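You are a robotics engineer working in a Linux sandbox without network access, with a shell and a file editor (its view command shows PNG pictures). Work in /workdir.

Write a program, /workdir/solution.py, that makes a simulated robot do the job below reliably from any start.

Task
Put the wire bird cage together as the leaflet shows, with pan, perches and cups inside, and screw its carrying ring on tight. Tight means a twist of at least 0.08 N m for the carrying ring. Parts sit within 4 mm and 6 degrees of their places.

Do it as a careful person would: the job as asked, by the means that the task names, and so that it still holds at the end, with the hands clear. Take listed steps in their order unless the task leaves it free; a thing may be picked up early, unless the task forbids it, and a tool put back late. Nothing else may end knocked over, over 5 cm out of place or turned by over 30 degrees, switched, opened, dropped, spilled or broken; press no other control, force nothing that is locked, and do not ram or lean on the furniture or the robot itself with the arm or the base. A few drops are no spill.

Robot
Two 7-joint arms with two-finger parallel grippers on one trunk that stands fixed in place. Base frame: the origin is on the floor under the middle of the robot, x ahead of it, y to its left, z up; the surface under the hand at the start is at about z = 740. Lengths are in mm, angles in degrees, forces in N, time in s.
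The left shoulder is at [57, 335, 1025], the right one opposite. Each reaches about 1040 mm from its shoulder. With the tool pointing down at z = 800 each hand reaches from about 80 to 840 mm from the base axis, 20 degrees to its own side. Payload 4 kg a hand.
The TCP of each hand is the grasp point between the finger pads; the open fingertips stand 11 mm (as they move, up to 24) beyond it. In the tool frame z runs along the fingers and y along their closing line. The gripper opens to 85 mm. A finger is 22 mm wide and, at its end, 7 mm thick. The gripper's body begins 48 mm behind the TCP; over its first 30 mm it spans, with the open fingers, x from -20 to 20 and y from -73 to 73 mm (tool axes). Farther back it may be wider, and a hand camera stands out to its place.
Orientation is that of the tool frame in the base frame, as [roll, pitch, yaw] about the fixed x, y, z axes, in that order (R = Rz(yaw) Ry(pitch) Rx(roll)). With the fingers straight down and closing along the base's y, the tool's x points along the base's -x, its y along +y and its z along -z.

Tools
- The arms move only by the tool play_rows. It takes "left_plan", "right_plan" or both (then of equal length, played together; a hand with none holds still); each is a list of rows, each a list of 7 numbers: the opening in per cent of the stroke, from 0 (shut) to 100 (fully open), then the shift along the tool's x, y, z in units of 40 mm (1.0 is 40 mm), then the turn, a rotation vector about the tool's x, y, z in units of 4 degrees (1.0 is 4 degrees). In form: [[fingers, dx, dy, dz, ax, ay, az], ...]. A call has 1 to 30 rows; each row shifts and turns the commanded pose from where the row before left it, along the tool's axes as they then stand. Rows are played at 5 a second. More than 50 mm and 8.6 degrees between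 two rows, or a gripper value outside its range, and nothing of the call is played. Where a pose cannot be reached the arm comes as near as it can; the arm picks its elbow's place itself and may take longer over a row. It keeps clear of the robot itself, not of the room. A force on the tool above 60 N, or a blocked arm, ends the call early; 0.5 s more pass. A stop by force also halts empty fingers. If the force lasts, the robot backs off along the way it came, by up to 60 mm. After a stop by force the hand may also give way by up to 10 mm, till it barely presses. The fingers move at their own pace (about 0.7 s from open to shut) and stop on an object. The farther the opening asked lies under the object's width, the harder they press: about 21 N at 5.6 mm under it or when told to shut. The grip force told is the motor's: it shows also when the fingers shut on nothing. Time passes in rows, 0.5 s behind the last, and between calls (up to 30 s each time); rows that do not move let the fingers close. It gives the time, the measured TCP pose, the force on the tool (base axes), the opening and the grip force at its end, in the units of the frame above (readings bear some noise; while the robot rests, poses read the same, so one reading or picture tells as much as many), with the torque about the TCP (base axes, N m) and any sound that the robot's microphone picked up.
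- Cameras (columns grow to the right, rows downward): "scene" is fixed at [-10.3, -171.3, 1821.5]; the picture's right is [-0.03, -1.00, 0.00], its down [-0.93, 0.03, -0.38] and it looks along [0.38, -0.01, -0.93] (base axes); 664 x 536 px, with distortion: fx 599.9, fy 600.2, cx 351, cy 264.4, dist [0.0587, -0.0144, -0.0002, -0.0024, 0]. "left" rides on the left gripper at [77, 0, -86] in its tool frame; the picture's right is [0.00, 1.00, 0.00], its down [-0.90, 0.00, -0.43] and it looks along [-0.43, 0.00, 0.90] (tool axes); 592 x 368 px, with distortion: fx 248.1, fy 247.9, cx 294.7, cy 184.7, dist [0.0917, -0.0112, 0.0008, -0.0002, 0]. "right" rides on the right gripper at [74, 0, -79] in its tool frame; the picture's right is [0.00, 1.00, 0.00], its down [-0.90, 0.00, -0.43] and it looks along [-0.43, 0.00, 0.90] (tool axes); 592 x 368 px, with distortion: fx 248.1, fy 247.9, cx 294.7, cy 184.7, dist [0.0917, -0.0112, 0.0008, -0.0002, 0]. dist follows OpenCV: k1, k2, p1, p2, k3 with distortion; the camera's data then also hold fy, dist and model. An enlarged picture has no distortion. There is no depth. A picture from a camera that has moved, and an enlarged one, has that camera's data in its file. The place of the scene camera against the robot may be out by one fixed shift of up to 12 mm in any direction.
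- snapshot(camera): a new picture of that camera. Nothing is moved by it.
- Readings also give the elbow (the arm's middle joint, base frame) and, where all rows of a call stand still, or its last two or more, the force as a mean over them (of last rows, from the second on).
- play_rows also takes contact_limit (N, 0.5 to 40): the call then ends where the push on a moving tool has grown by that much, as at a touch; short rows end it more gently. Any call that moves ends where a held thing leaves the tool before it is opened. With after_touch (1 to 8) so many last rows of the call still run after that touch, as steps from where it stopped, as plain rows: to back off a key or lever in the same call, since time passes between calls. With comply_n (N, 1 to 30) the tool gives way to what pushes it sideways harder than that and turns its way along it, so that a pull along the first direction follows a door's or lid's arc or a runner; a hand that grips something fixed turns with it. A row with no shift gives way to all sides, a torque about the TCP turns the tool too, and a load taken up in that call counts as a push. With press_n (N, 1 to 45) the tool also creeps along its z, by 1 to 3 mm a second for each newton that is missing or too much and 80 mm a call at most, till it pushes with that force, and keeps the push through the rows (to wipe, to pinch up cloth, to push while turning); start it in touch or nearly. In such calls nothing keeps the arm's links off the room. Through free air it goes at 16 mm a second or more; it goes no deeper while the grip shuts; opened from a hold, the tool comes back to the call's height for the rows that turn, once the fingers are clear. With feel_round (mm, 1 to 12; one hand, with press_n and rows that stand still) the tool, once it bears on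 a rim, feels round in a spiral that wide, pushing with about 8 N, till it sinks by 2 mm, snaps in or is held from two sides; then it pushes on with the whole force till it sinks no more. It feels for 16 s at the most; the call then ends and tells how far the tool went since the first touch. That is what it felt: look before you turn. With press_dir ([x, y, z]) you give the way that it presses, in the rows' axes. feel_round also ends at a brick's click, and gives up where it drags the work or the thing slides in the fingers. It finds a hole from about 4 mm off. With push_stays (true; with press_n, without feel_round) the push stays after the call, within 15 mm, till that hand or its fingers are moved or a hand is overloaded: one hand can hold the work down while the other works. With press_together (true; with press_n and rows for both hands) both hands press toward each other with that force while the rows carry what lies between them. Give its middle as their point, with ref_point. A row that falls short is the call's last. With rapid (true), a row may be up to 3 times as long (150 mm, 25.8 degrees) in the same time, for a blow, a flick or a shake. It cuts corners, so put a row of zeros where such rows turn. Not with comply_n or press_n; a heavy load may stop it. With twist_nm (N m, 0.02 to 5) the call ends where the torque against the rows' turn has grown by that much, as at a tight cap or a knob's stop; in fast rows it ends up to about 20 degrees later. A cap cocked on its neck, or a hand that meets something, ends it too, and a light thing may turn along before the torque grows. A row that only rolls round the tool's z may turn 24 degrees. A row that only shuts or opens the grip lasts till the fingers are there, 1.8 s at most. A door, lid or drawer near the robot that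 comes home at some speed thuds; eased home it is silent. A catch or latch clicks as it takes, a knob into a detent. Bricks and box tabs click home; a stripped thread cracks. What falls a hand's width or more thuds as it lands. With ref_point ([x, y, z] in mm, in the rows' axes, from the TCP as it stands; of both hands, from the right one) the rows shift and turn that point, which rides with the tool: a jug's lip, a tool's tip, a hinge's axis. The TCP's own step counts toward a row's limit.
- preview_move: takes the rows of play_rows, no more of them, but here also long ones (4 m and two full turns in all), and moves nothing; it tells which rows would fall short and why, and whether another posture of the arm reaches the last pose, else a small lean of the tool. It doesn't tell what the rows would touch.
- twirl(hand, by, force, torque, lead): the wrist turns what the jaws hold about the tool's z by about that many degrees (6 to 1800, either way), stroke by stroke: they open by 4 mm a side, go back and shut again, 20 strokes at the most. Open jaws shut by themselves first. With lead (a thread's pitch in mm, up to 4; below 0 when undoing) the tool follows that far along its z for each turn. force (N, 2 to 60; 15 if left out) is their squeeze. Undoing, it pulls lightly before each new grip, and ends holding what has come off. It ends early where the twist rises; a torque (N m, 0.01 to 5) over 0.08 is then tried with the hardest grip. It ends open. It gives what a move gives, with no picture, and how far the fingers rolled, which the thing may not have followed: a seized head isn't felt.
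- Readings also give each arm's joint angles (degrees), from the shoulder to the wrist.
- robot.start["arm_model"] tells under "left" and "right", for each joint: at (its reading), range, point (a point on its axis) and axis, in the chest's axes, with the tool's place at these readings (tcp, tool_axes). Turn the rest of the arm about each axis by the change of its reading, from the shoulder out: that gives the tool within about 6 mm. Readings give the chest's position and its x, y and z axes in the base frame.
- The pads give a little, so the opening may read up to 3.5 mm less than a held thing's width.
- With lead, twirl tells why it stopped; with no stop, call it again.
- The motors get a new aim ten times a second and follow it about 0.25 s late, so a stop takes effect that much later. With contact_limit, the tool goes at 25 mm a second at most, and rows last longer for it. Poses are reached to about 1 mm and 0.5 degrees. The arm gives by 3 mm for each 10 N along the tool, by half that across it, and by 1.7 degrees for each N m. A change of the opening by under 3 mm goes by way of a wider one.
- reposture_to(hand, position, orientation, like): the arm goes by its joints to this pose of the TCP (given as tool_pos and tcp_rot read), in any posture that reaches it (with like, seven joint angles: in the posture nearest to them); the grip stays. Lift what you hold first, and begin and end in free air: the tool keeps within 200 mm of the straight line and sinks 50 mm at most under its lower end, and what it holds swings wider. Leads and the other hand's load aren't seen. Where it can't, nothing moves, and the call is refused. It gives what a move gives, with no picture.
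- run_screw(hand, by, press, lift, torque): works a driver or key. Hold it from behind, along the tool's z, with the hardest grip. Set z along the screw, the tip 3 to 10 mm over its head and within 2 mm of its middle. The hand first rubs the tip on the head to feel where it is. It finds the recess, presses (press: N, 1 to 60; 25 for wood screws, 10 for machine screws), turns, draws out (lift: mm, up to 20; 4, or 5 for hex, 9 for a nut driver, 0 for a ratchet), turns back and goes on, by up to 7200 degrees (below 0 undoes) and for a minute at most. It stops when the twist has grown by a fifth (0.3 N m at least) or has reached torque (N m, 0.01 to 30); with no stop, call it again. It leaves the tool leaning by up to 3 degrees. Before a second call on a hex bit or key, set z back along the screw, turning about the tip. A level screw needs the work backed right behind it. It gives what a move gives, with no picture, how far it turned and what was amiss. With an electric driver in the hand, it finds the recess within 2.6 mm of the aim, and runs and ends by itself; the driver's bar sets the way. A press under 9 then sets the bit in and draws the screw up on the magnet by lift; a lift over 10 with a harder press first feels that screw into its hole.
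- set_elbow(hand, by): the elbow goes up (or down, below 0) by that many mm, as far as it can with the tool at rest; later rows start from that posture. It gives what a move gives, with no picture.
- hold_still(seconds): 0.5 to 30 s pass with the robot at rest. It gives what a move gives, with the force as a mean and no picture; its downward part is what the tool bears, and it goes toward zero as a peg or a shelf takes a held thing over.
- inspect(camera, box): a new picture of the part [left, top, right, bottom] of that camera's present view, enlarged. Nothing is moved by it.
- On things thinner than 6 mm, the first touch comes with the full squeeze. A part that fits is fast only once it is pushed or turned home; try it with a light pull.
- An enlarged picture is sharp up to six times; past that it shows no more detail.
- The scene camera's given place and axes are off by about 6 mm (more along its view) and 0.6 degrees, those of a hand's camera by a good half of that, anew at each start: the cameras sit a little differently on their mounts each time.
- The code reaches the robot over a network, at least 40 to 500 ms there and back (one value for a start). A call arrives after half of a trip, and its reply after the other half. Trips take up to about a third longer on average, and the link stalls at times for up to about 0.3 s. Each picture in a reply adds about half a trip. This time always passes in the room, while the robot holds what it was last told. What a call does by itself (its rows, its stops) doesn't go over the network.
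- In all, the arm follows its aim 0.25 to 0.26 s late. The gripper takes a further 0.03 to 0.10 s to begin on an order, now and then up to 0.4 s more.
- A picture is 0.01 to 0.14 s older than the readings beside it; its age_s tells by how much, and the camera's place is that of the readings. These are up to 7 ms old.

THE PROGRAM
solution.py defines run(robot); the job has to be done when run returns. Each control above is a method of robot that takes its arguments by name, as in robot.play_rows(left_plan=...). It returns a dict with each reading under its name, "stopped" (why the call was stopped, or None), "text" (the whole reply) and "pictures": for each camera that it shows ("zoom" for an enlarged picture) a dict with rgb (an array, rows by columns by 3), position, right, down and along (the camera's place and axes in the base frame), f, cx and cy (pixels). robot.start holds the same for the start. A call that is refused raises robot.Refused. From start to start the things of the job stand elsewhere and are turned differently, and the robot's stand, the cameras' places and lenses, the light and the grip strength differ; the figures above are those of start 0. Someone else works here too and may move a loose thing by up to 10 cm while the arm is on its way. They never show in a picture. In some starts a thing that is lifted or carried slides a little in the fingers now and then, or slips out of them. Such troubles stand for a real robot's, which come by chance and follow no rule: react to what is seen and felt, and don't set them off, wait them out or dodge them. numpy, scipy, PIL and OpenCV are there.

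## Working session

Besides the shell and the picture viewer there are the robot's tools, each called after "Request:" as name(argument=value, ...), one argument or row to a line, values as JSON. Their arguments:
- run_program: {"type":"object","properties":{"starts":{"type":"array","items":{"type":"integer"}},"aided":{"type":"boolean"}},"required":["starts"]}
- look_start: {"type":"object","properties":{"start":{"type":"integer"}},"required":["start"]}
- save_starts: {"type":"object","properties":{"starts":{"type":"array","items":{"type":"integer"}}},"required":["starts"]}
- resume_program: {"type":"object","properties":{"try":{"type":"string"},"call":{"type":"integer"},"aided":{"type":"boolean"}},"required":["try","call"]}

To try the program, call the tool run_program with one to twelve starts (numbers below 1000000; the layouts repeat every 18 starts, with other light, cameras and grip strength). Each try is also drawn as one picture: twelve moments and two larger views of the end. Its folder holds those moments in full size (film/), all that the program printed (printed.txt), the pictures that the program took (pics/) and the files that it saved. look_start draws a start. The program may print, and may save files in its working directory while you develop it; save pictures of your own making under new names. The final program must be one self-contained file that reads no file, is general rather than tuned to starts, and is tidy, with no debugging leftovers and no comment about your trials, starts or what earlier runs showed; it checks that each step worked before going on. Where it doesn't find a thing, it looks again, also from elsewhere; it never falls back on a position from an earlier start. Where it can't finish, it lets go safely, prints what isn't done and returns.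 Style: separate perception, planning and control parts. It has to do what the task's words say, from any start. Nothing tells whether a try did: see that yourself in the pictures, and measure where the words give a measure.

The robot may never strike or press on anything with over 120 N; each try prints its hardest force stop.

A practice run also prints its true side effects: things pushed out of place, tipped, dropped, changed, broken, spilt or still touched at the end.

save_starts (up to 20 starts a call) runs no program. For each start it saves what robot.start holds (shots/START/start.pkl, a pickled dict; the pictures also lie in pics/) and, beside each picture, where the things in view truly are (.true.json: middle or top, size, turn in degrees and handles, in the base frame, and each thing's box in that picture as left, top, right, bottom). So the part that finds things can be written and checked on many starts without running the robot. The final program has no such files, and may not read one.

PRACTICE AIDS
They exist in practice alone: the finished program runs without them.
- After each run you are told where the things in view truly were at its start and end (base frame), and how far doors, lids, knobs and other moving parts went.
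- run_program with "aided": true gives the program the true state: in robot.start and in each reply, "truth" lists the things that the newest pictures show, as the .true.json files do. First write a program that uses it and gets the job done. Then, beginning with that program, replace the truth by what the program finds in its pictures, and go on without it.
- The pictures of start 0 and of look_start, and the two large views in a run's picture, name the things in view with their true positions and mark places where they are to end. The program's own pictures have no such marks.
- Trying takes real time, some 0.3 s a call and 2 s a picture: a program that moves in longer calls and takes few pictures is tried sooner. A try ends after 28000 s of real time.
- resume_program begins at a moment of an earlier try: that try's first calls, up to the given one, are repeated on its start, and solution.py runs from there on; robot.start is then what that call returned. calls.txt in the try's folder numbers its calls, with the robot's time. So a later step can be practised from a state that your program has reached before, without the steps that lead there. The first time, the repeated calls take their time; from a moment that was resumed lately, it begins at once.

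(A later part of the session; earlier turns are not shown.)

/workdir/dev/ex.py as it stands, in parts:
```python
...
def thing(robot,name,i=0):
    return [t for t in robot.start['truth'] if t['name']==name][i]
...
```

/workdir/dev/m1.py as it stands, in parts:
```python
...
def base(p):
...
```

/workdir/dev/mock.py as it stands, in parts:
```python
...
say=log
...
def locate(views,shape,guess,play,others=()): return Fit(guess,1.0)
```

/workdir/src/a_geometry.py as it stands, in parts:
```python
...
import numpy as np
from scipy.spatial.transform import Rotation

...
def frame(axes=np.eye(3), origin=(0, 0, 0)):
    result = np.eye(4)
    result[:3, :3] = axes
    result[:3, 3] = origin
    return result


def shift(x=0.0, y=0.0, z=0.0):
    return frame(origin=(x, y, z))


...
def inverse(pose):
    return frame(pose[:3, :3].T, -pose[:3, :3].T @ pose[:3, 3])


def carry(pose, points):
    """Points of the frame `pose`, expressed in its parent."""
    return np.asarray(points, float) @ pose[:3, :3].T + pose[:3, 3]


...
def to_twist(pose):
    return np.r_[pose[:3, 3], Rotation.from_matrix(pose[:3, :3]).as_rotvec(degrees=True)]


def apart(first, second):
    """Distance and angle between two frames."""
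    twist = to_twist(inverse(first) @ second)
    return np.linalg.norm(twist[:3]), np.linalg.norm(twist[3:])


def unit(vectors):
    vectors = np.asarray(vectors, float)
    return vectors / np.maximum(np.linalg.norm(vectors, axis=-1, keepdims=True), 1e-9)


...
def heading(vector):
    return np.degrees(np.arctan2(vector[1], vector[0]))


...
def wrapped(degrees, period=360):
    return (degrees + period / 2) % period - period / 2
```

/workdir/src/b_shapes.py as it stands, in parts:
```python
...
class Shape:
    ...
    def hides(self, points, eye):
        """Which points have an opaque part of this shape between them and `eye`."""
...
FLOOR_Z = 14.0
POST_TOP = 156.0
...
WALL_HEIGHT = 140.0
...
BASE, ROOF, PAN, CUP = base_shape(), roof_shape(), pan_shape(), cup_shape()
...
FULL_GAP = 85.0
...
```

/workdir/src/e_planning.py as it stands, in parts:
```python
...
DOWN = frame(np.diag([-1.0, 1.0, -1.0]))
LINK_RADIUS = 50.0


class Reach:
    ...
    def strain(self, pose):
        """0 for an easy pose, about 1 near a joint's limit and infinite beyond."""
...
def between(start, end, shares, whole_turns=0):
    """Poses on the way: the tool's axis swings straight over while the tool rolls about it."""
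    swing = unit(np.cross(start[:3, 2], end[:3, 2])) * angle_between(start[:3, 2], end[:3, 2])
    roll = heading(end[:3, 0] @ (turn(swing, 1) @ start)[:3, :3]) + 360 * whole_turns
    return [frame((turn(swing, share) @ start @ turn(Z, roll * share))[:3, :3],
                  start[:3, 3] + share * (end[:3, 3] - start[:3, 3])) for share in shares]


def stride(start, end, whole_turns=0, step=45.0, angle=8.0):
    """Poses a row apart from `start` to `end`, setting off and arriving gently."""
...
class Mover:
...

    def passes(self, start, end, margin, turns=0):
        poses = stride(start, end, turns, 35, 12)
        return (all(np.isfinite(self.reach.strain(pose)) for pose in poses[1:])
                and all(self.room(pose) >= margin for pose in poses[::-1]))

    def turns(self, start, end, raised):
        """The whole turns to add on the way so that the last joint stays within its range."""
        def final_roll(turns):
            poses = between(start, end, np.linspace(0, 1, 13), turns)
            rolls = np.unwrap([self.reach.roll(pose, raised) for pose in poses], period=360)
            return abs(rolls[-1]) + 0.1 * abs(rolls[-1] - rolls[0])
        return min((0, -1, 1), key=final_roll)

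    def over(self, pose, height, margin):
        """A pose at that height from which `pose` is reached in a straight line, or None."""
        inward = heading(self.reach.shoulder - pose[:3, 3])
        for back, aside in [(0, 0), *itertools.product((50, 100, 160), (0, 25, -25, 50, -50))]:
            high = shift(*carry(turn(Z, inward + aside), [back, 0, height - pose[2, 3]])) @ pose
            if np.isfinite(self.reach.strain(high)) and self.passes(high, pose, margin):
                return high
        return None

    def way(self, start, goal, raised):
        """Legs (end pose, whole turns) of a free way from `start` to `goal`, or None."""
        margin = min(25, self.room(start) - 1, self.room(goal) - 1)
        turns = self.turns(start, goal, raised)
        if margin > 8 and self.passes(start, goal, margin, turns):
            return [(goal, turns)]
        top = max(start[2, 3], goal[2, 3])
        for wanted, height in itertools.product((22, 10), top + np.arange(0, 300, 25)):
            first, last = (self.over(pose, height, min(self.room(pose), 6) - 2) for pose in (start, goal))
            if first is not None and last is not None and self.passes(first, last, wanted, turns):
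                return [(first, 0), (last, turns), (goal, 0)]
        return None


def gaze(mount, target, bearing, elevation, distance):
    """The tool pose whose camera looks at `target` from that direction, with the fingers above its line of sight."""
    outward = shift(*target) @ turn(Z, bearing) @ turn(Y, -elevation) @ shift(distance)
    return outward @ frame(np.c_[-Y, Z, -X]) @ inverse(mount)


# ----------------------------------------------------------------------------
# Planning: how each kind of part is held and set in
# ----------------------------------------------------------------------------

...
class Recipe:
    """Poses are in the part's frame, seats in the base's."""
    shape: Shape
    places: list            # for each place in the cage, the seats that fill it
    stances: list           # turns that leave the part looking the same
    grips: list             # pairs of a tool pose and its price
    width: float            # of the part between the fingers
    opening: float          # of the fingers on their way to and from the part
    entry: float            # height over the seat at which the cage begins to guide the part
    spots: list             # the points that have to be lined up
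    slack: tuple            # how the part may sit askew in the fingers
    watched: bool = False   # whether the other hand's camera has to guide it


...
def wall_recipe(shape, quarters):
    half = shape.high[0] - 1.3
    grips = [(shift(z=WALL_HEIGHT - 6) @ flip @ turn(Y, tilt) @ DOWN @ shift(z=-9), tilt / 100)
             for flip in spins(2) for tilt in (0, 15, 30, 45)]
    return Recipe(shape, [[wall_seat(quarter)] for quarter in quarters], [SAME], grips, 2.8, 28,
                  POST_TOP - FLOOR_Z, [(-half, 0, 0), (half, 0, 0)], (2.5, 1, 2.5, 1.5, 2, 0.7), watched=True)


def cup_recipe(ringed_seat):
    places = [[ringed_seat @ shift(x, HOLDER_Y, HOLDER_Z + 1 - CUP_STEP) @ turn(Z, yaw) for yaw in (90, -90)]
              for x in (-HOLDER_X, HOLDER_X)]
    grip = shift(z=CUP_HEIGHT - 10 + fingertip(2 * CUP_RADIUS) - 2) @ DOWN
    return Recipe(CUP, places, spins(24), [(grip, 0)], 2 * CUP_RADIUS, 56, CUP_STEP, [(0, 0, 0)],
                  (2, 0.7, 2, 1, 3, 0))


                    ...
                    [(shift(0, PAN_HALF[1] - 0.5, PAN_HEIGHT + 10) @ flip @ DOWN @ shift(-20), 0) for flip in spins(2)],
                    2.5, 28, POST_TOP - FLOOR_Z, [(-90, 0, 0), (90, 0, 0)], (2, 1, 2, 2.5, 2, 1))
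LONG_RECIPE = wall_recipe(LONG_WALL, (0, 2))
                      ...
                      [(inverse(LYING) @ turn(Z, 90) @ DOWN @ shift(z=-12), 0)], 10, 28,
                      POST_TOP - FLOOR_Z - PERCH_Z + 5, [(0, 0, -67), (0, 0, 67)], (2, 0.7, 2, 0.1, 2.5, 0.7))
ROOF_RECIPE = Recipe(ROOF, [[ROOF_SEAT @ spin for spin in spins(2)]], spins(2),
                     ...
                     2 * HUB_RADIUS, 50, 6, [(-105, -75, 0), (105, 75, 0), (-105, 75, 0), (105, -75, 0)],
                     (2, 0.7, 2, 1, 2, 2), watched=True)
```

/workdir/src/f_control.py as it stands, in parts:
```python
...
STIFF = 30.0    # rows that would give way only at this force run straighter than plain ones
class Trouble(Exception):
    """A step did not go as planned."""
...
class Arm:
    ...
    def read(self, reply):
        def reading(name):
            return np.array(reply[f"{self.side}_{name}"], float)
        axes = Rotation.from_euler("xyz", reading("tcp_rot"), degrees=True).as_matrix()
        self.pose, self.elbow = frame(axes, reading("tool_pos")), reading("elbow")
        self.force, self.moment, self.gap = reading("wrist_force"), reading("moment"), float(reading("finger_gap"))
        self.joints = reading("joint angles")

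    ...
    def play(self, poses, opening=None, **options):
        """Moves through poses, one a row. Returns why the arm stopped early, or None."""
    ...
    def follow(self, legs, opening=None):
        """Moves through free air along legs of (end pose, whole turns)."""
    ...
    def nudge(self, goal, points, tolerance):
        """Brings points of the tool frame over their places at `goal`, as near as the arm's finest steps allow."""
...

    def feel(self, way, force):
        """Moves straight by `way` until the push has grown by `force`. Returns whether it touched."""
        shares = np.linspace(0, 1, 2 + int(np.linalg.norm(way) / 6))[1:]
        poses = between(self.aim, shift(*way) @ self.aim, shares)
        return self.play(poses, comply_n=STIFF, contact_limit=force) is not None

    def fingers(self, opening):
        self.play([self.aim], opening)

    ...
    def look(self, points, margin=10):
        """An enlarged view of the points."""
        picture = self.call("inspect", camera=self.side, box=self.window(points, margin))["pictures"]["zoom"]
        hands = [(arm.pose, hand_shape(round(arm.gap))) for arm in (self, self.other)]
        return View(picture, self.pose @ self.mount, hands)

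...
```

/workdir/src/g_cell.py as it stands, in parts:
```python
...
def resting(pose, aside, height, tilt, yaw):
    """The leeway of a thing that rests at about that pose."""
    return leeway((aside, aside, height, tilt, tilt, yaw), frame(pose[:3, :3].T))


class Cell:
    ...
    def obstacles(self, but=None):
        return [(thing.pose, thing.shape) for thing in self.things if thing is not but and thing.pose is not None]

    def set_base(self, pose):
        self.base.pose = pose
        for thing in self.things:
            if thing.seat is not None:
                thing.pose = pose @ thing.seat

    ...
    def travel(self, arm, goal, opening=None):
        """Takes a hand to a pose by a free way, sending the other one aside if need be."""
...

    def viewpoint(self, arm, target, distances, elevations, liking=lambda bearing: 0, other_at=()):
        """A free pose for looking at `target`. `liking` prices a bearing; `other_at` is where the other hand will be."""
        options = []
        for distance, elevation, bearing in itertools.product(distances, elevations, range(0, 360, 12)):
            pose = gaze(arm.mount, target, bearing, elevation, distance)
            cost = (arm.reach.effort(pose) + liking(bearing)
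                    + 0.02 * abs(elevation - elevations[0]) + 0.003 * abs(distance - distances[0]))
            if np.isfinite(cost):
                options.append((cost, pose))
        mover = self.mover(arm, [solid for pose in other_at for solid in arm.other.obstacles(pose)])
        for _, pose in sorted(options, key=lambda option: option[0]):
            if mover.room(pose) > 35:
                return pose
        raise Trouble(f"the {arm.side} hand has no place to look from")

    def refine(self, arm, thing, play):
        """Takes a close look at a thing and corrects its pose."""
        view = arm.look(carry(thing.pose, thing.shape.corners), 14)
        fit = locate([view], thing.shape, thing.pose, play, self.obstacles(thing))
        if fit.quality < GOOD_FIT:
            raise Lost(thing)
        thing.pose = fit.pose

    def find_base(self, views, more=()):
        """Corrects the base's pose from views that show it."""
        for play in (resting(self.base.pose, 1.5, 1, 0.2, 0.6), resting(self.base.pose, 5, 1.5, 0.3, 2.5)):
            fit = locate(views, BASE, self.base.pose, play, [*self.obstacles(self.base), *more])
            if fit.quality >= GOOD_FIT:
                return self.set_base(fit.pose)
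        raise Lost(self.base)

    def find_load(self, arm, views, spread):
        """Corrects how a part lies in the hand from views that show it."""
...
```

```bash
cd /workdir; python3 - <<'PYEOF'
s=open('/workdir/src/e_planning.py').read()
a=s.index('    def passes(self'); b=s.index('def gaze(')
s=s[:a]+'''    def turns(self, start, end, raised):
        """The whole turns to add on the way so that the last joint stays within its range."""
        def final_roll(turns):
            poses = between(start, end, np.linspace(0, 1, 13), turns)
            rolls = np.unwrap([self.reach.roll(pose, raised) for pose in poses], period=360)
            return abs(rolls[-1]) + 0.1 * abs(rolls[-1] - rolls[0])
        return min((0, -1, 1), key=final_roll)

    def stopovers(self, pose):
        """Free poses above `pose` and nearer to the arm's easy reach."""
        easy = self.reach.shoulder + (330, -np.sign(self.reach.shoulder[1]) * 100, 0)
        inward = unit((easy - pose[:3, 3]) * (1, 1, 0))
        poses = (shift(*(inward * back + Z * rise)) @ pose
                 for rise, back in itertools.product((0, 30, 70, 130, 200, 280), (0, 60, 140, 240)) if rise or back)
        most_roll = max(abs(self.reach.roll(pose)) + 5, 160)
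        return [pose for pose in poses if np.isfinite(self.reach.strain(pose))
                and abs(self.reach.roll(pose)) < most_roll and self.room(pose) > MARGIN]

    def passes(self, start, end, turns):
        """Whether a leg is in reach and keeps its margin, which may be less near a tight end."""
        poses = stride(start, end, turns, 30, 10)
        if not all(np.isfinite(self.reach.strain(pose)) for pose in poses[1:]):
            return False
        ends = [(pose[:3, 3], self.room(pose) - 1.5) for pose in (start, end)]
        return all(self.room(pose) > min(MARGIN, *(room + 0.1 * np.linalg.norm(pose[:3, 3] - at) for at, room in ends))
                   for pose in poses[::2] + poses[1::2])

    def way(self, start, goal, raised):
        """Legs (end pose, whole turns) of the quickest free way from `start` to `goal`, or None."""
        turns = self.turns(start, goal, raised)
        if self.passes(start, goal, turns):
            return [(goal, turns)]
        outward, inward = [start, *self.stopovers(start)], [*self.stopovers(goal), goal]
        poses = outward + inward
        places, late = np.array([pose[:3, 3] for pose in poses]), np.arange(len(poses)) >= len(outward)
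        turning = len(stride(start, frame(goal[:3, :3], start[:3, 3]), turns))
        lengths = np.linalg.norm(places[:, None] - places, axis=-1) / 45
        costs = 3 + 0.3 * lengths + np.maximum(lengths, turning * (late[:, None] != late))
        costs[late[:, None] & ~late] = 0
        free = {}
        while len(free) < 400:
            previous = dijkstra(costs, indices=0, return_predecessors=True)[1]
            if previous[-1] < 0:
                break
            path = [len(poses) - 1]
            while path[0]:
                path.insert(0, previous[path[0]])
            legs = [(a, b, turns * int(late[a] != late[b])) for a, b in zip(path, path[1:])]
            for a, b, leg_turns in legs:
                if (a, b) not in free:
                    free[a, b] = self.passes(poses[a], poses[b], leg_turns)
                costs[a, b] *= free[a, b]
            if all(free[a, b] for a, b, _ in legs):
                return [(poses[b], leg_turns) for _, b, leg_turns in legs]
        return None


'''+s[b:]
s=s.replace("LINK_RADIUS = 50.0\n","LINK_RADIUS = 50.0\nMARGIN = 20.0\n")
s=s.replace("2.5, 28, POST_TOP - FLOOR_Z, [(-90, 0, 0), (90, 0, 0)], (2, 1, 2, 2.5, 2, 1))","2.5, 28, POST_TOP - FLOOR_Z, [(-90, 0, 0), (90, 0, 0)], (2, 1, 2, 2.5, 2, 1), watched=True)")
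s=s.replace("    watched: bool = False   # whether","    play: float             # how far aside it still goes in\n    watched: bool = False   # whether")
s=s.replace("(2.5, 1, 2.5, 1.5, 2, 0.7), watched=True)","(2.5, 1, 2.5, 1.5, 2, 0.7), 0.75, watched=True)")
s=s.replace("(2, 0.7, 2, 1, 3, 0))","(2, 0.7, 2, 1, 3, 0), 1.5)").replace("(2, 1, 2, 2.5, 2, 1), watched","(2, 1, 2, 2.5, 2, 1), 1.5, watched")
s=s.replace("(2, 0.7, 2, 0.1, 2.5, 0.7))","(2, 0.7, 2, 0.1, 2.5, 0.7), 1.5)").replace("(2, 0.7, 2, 1, 2, 2), watched","(2, 0.7, 2, 1, 2, 2), 0.7, watched")
open('/workdir/src/e_planning.py','w').write(s)

s=open('/workdir/src/a_geometry.py').read()
s=s.replace("from scipy.spatial.transform","from scipy.sparse.csgraph import dijkstra\nfrom scipy.spatial.transform")
open('/workdir/src/a_geometry.py','w').write(s)

s=open('/workdir/src/f_control.py').read()
a=s.index('    def feel(self'); b=s.index('    def fingers(self')
s=s[:a]+'''    def slide(self, way, opening=None):
        """Moves straight by `way` at a moderate pace."""
        stopped = self.play(stride(self.aim, shift(*way) @ self.aim, step=25), opening, comply_n=STIFF)
        if stopped:
            raise Trouble(f"the {self.side} hand was stopped: {stopped}")

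    def feel(self, way, force):
        """Moves straight by `way` until the push has grown by `force`. Returns whether it touched."""
        shares = np.linspace(0, 1, 2 + int(np.linalg.norm(way) / 6))[1:]
        poses = between(self.aim, shift(*way) @ self.aim, shares)
        return self.play(poses, comply_n=STIFF, contact_limit=force) is not None

    def press(self, force, poses, **options):
        """Pushes straight down with `force` while going through poses."""
        downward = [float(part) for part in -self.pose[2, :3]]
        stopped = self.play(poses, press_n=force, press_dir=downward, **options)
        self.aim = self.pose
        return stopped

'''+s[b:]
open('/workdir/src/f_control.py','w').write(s)

s=open('/workdir/src/g_cell.py').read()
a=s.index('    def viewpoint(self'); b=s.index('    def refine(self')
s=s[:a]+'''    def face(self, arm, target, distances, elevations, liking=lambda bearing: 0, other_at=(), spots=()):
        """Takes a hand to where its camera sees `target` and the `spots`.

        `liking` prices a bearing; `other_at` are poses that the other hand has to stay free to take.
        """
        options = []
        for distance, elevation, bearing in itertools.product(distances, elevations, range(0, 360, 12)):
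            pose = gaze(arm.mount, target, bearing, elevation, distance)
            cost = (arm.reach.effort(pose) + liking(bearing) + np.dot(apart(arm.pose, pose), (0.0005, 0.002))
                    + 0.02 * abs(elevation - elevations[0]) + 0.003 * abs(distance - distances[0]))
            if np.isfinite(cost):
                options.append((cost, pose))
        other = [solid for pose in other_at for solid in arm.other.obstacles(pose)]
        mover, points = self.mover(arm, other), np.array([target, *spots])

        def serves(pose):
            eye = (pose @ arm.mount)[:3, 3]
            hidden = (shape.hides(carry(inverse(at), points), carry(inverse(at), eye)).any()
                      for at, shape in other if shape is not arm.other.load)
            return mover.room(pose) > 35 and not any(hidden)

        poses = (pose for _, pose in sorted(options, key=lambda option: option[0]) if serves(pose))
        for pose in itertools.islice(poses, 4):
            if not other_at:
                return self.travel(arm, pose, FULL_GAP)
            legs = self.way(arm, pose)
            if legs is not None:
                return arm.follow(legs, FULL_GAP)
        raise Trouble(f"the {arm.side} hand has no place to look from")

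'''+s[b:]
open('/workdir/src/g_cell.py','w').write(s)
PYEOF
cat > src/h_job.py <<'PYEOF'
# ----------------------------------------------------------------------------
# The job
# ----------------------------------------------------------------------------

STANDOFF, POISE = 60.0, 26.0


class Job:
    """Picks the parts up and sets them into the cage."""

    def __init__(self, cell):
        self.cell = cell

    def free_seats(self, recipe):
        taken = [thing.seat for thing in self.cell.things if thing.seat is not None]
        return [seat for place in recipe.places for seat in place
                if all(np.linalg.norm(other[:3, 3] - seat[:3, 3]) > 10 for other in taken)]

    def hover(self, recipe, seat):
        """The height over a seat at which a part is clear of the cage."""
        return max(POST_TOP - (carry(seat, recipe.shape.corners)[:, 2].min()), recipe.entry) + 22

    def seat_effort(self, arm, recipe, seat, grip):
        pose = self.cell.base.pose @ seat @ grip
        return max(arm.reach.effort(shift(z=height) @ pose) for height in (0, self.hover(recipe, seat)))

    def pick_effort(self, arm, recipe, part, pose):
        effort = max(arm.reach.effort(pose), arm.reach.strain(shift(z=STANDOFF) @ pose))
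        if not np.isfinite(effort):
            return np.inf
        mover = self.cell.mover(arm, but=part, opening=recipe.opening)
        room = min(mover.room(shift(z=height) @ pose) for height in (0, POISE))
        return effort + 3 * np.exp(-room / 4) if room > 0.5 else np.inf

    def choose(self, recipe, part, seats):
        """The easiest arm, stance, grip and seat for a part."""
        options = []
        for arm, (grip, price) in itertools.product(self.cell.arms, recipe.grips):
            ends = [(self.seat_effort(arm, recipe, seat, grip), seat) for seat in seats]
            ends = [(effort, seat, arm.reach.roll(self.cell.base.pose @ seat @ grip))
                    for effort, seat in ends if np.isfinite(effort)]
            for stance in recipe.stances if ends else ():
                pick = part.pose @ stance @ grip
                cost, roll = price + self.pick_effort(arm, recipe, part, pick), arm.reach.roll(pick)
                options += [(cost + effort + abs(roll - last_roll) / 500, arm, stance, grip, seat)
                            for effort, seat, last_roll in ends]
        cost, *choice = min(options, key=lambda option: option[0], default=[np.inf])
        if not np.isfinite(cost):
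            raise Trouble(f"no hand can take the {part.name} to its place")
        return choice

    def pick(self, arm, recipe, part, grip):
        cell = self.cell
        above = shift(z=STANDOFF) @ part.pose @ grip
        if recipe.shape.high[2] == WALL_HEIGHT:
            above = min((above @ shift(y=aside) for aside in (-55, 55)), key=arm.reach.strain)
        cell.travel(arm, above, FULL_GAP)
        cell.refine(arm, part, resting(part.pose, 3, 2, 1, 2))
        goal = part.pose @ grip
        arm.aim = arm.pose
        arm.play(stride(arm.pose, shift(z=POISE) @ goal, step=25), recipe.opening, comply_n=STIFF)
        arm.nudge(shift(z=POISE) @ goal, [(0, 0, 15)], 1.5)
        if arm.feel(goal[:3, 3] - arm.pose[:3, 3], 4):
            raise Trouble(f"the fingers met something on the way to the {part.name}")
        arm.fingers(0)
        if abs(arm.gap - recipe.width) > max(1.5, 0.15 * recipe.width):
            raise Trouble(f"the fingers did not close on the {part.name}")
        arm.load, arm.grip = part.shape, inverse(arm.pose) @ part.pose
        part.pose = None
        arm.slide(Z * 45)

    def measure(self, arm, recipe, seat, spread, closely):
        """Looks how the held part and the base lie."""
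        cell, held = self.cell, arm.pose @ arm.grip
        part_points, base_points = carry(held, recipe.shape.corners), carry(cell.base.pose, BASE.corners)
        if recipe.watched:
            entry = cell.base.pose @ seat @ shift(z=recipe.entry)
            part_views = base_views = [arm.other.look(np.vstack([part_points, base_points]))]
            part_views += [arm.other.look([carry(held, spot), carry(entry, spot)], 25) for spot in recipe.spots if closely]
        else:
            part_views, base_views = [arm.look(part_points)], [arm.look(base_points)]
        cell.find_load(arm, part_views, spread)
        cell.find_base(base_views, [(arm.pose @ arm.grip, recipe.shape)])

    def line_up(self, arm, recipe, seat, height, tolerance):
        goal = shift(z=height) @ self.cell.base.pose @ seat @ inverse(arm.grip)
        arm.nudge(goal, carry(arm.grip, recipe.spots), tolerance)

    def height_over(self, arm, seat):
        return (arm.pose @ arm.grip)[2, 3] - (self.cell.base.pose @ seat)[2, 3]

    def post_watcher(self, arm, recipe, seat):
        """Brings the other hand to where it sees the part enter."""
        place = self.cell.base.pose @ seat
        facing, entry = heading(place[:3, 0]), place @ shift(z=recipe.entry + 5)
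        elevations = (22, 28, 35) if recipe.shape is ROOF else (35, 42, 28)
        self.cell.face(arm.other, entry[:3, 3], (350, 320, 390, 430), elevations,
                       lambda bearing: abs(abs(wrapped(bearing - facing, 180)) - 45) / 30,
                       [arm.pose, place @ inverse(arm.grip)], carry(entry, recipe.spots))

    def lower(self, arm, recipe, seat):
        """Takes a lined-up part down to its seat. Returns whether it got there."""
        down = -self.cell.base.pose[:3, 2]
        if recipe.entry > 100:
            if arm.feel(down * (self.height_over(arm, seat) - recipe.entry + 12), 3):
                return False
            arm.slide(down * (self.height_over(arm, seat) - 3))
        else:
            arm.feel(down * (self.height_over(arm, seat) - 1), 3)
        arm.press(4, [arm.aim] * 6)
        say("landed", to_twist(inverse(self.cell.base.pose @ seat) @ arm.pose @ arm.grip), arm.force)
        return self.height_over(arm, seat) < 2.5

    def set_in(self, arm, recipe, part, seat):
        cell, hover = self.cell, self.hover(recipe, seat)
        cell.travel(arm, shift(z=hover) @ cell.base.pose @ seat @ inverse(arm.grip))
        if recipe.watched:
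            self.post_watcher(arm, recipe, seat)
        self.measure(arm, recipe, seat, recipe.slack, False)
        height = recipe.entry + 5 if recipe.watched else hover - 12
        for attempt in range(6):
            if recipe.play < 1 or attempt:
                self.line_up(arm, recipe, seat, height, 2)
                self.measure(arm, recipe, seat, np.multiply(recipe.slack, 0.4), True)
            self.line_up(arm, recipe, seat, height, 0.6 * recipe.play)
            if self.lower(arm, recipe, seat):
                break
            say("stuck", to_twist(inverse(cell.base.pose @ seat) @ arm.pose @ arm.grip))
            arm.slide(Z * (height - self.height_over(arm, seat)))
        else:
            raise Trouble(f"the {part.name} does not go in")
        arm.fingers(recipe.width + (6 if recipe.shape is CUP else 20))
        arm.load, part.seat = None, seat
        cell.set_base(cell.base.pose)
        arm.slide(Z * max(cell.base.pose[2, 3] + POST_TOP + (60 if recipe.watched else 100) - arm.pose[2, 3], 45))

    def check(self, arm, recipe, part):
        cell = self.cell
        if recipe.watched:
            arm = arm.other
        views = [arm.look(np.vstack([carry(part.pose, part.shape.corners), carry(cell.base.pose, BASE.corners)]))]
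        cell.find_base(views)
        if not recipe.watched:
            views.append(arm.look(carry(part.pose, part.shape.corners)))
        fit = locate(views, part.shape, part.pose, resting(part.pose, 1.5, 2, 1, 1), cell.obstacles(part))
        say("check", part.name, round(fit.quality, 2), to_twist(inverse(part.pose) @ fit.pose))

    def fit(self, recipe, part):
        arm, stance, grip, seat = self.choose(recipe, part, self.free_seats(recipe))
        part.pose = part.pose @ stance
        self.pick(arm, recipe, part, grip)
        self.set_in(arm, recipe, part, seat)
        self.check(arm, recipe, part)
PYEOF
python3 - <<'PYEOF'
s=open('/workdir/dev/mock.py').read()
s=s.replace("        s.t+=.6\n","        s.t+=.6\n        if 'press_n' in k: s.T[h]=shift(z=-1)@s.T[h]\n")
open('/workdir/dev/mock.py','w').write(s)
PYEOF
cat > dev/all3.sh <<'PYEOF'
cd /workdir/dev; S=${1:-t3.py}
export OMP_NUM_THREADS=1 OPENBLAS_NUM_THREADS=1
(timeout 560 python3 $S 0 1 2 3 4 5 6 7 8 > /tmp/a.txt 2>&1 &  timeout 560 python3 $S 9 10 11 12 13 14 15 16 17 > /tmp/b.txt 2>&1; wait); cat /tmp/a.txt /tmp/b.txt
PYEOF
bash dev/all3.sh
```

```text
0 tin:r0 [long cage wall: the right hand has no place to look from] [long cage wall: the left hand has no place to look from] [cage door wall: the left hand has no place to look from] [ringed cage wall: the right hand has no place to look from] wood:r0 wood:r0 feed:r0 feed:l0 cage:r0 t=232 calls=136 cpu=28
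1 [tin pan: the left hand has no place to look from] [long cage wall: the right hand has no place to look from] [long cage wall: the right hand has no place to look from] door:r15 cage:l45 wood:r0 wood:r0 feed:r0 feed:r0 cage:r0 t=252 calls=150 cpu=27
2 tin:r0 [long cage wall: the right hand has no place to look from] [long cage wall: the right hand has no place to look from] [cage door wall: the right hand has no place to look from] [ringed cage wall: no hand can take the ringed cage wall to its place] wood:r0 wood:r0 feed:r0 feed:l0 cage:r0 t=209 calls=126 cpu=25
3 [tin pan: the left hand has no place to look from] [long cage wall: the right hand has no place to look from] [long cage wall: the right hand has no place to look from] [cage door wall: the left hand cannot make room] [ringed cage wall: the left hand cannot make room] [wooden perch: the left hand cannot make room] [wooden perch: the left hand cannot make room] feed:r0 feed:r0 cage:r0 t=135 calls=78 cpu=49
4 [tin pan: the left hand has no place to look from] [long cage wall: the right hand has no place to look from] [long cage wall: the left hand has no place to look from] [cage door wall: the left hand has no place to look from] [ringed cage wall: the left hand has no place to look from] wood:r0 wood:r0 feed:r0 feed:r0 cage:r0 t=220 calls=126 cpu=30
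5 tin:r0 [long cage wall: the right hand has no place to look from] [long cage wall: the right hand has no place to look from] [cage door wall: the right hand has no place to look from] [ringed cage wall: the right hand has no place to look from] [wooden perch: there is no free way for the right hand] wood:r0 feed:r0 [blue feed cup: no hand can take the blue feed cup to its place] cage:r0 t=188 calls=108 cpu=35
6 tin:r0 [long cage wall: the right hand has no place to look from] [long cage wall: the right hand has no place to look from] [cage door wall: the right hand has no place to look from] [ringed cage wall: the right hand has no place to look from] wood:r0 [wooden perch: there is no free way for the right hand] [blue feed cup: there is no free way for the right hand] [blue feed cup: there is no free way for the right hand] [cage roof: there is no free way for the right hand] t=155 calls=76 cpu=51
7 [tin pan: the left hand has no place to look from] [long cage wall: the right hand has no place to look from] [long cage wall: the right hand has no place to look from] [cage door wall: the left hand has no place to look from] [ringed cage wall: the left hand has no place to look from] wood:r0 wood:r0 feed:r0 feed:r0 cage:r0 t=209 calls=124 cpu=30
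8 [tin pan: the left hand has no place to look from] [long cage wall: the right hand has no place to look from] [long cage wall: the right hand has no place to look from] [cage door wall: the left hand has no place to look from] [ringed cage wall: the left hand has no place to look from] [wooden perch: there is no free way for the right hand] wood:r0 feed:r0 feed:r0 cage:r0 t=194 calls=115 cpu=30
9 tin:r0 [long cage wall: the right hand has no place to look from] [long cage wall: the right hand has no place to look from] [cage door wall: the left hand has no place to look from] [ringed cage wall: the left hand has no place to look from] wood:r0 wood:r0 feed:r0 feed:r0 cage:r0 t=216 calls=131 cpu=21
10 tin:r0 [long cage wall: the right hand has no place to look from] [long cage wall: the right hand has no place to look from] [cage door wall: the right hand has no place to look from] [ringed cage wall: the left hand has no place to look from] wood:l0 wood:r0 feed:r0 feed:r0 cage:r0 t=218 calls=132 cpu=24
11 [tin pan: the left hand has no place to look from] [long cage wall: the right hand has no place to look from] [long cage wall: the right hand has no place to look from] [cage door wall: the left hand has no place to look from] [ringed cage wall: the right hand has no place to look from] wood:r0 wood:r0 feed:r0 feed:r0 cage:r0 t=206 calls=124 cpu=23
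12 [tin pan: the left hand has no place to look from] [long cage wall: the right hand has no place to look from] [long cage wall: the right hand has no place to look from] [cage door wall: the right hand has no place to look from] [ringed cage wall: the right hand has no place to look from] wood:r0 wood:r0 feed:r0 feed:r0 cage:r0 t=212 calls=122 cpu=25
13 [tin pan: the left hand has no place to look from] [long cage wall: the right hand has no place to look from] [long cage wall: the right hand has no place to look from] [cage door wall: the left hand has no place to look from] [ringed cage wall: the left hand has no place to look from] wood:r0 wood:r0 feed:r0 feed:r0 cage:r0 t=210 calls=124 cpu=25
14 tin:r0 [long cage wall: the right hand has no place to look from] [long cage wall: the right hand has no place to look from] [cage door wall: the left hand has no place to look from] [ringed cage wall: the right hand has no place to look from] wood:r0 [wooden perch: there is no free way for the right hand] [blue feed cup: there is no free way for the right hand] [blue feed cup: there is no free way for the right hand] [cage roof: there is no free way for the right hand] t=147 calls=76 cpu=54
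15 tin:r0 cage:l0 cage:l15 [cage door wall: the right hand has no place to look from] [ringed cage wall: the right hand has no place to look from] wood:r0 wood:r0 feed:r0 feed:l0 cage:r0 t=258 calls=157 cpu=29
16 tin:r0 [long cage wall: the right hand has no place to look from] [long cage wall: the left hand has no place to look from] door:r0 [ringed cage wall: the left hand has no place to look from] wood:r0 wood:r0 feed:r0 feed:r0 cage:r0 t=252 calls=147 cpu=25
17 tin:r0 [long cage wall: the right hand has no place to look from] [long cage wall: the right hand has no place to look from] [cage door wall: the left hand has no place to look from] [ringed cage wall: the right hand has no place to look from] wood:r0 wood:r0 feed:r0 feed:r0 cage:r0 t=231 calls=135 cpu=26
```

```bash
cd /workdir; ls; wc -l src/*.py dev/*.py
```

```text
dev
old
pics
runs
shots
solution.py
src
start0
view
    87 src/a_geometry.py
   275 src/b_shapes.py
   192 src/c_fitting.py
   225 src/e_planning.py
   147 src/f_control.py
   132 src/g_cell.py
   153 src/h_job.py
    12 dev/draw.py
    11 dev/e1.py
    38 dev/e2.py
    28 dev/e3.py
    22 dev/e4.py
    63 dev/ex.py
    58 dev/hooks.py
    10 dev/layouts.py
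    18 dev/lib.py
    25 dev/m1.py
    12 dev/m10.py
    12 dev/m11.py
    22 dev/m12.py
    60 dev/m13.py
    22 dev/m14.py
    11 dev/m2.py
    13 dev/m3.py
    17 dev/m4.py
    35 dev/m5.py
    18 dev/m6.py
    28 dev/m7.py
     6 dev/m8.py
    13 dev/m9.py
    86 dev/meas.py
    36 dev/mock.py
    14 dev/mont.py
    16 dev/t1.py
    31 dev/t2.py
    19 dev/t3.py
    10 dev/truths.py
    87 dev/x1.py
    19 dev/x2.py
    11 dev/x3.py
    54 dev/xcommon.py
  2148 total
```

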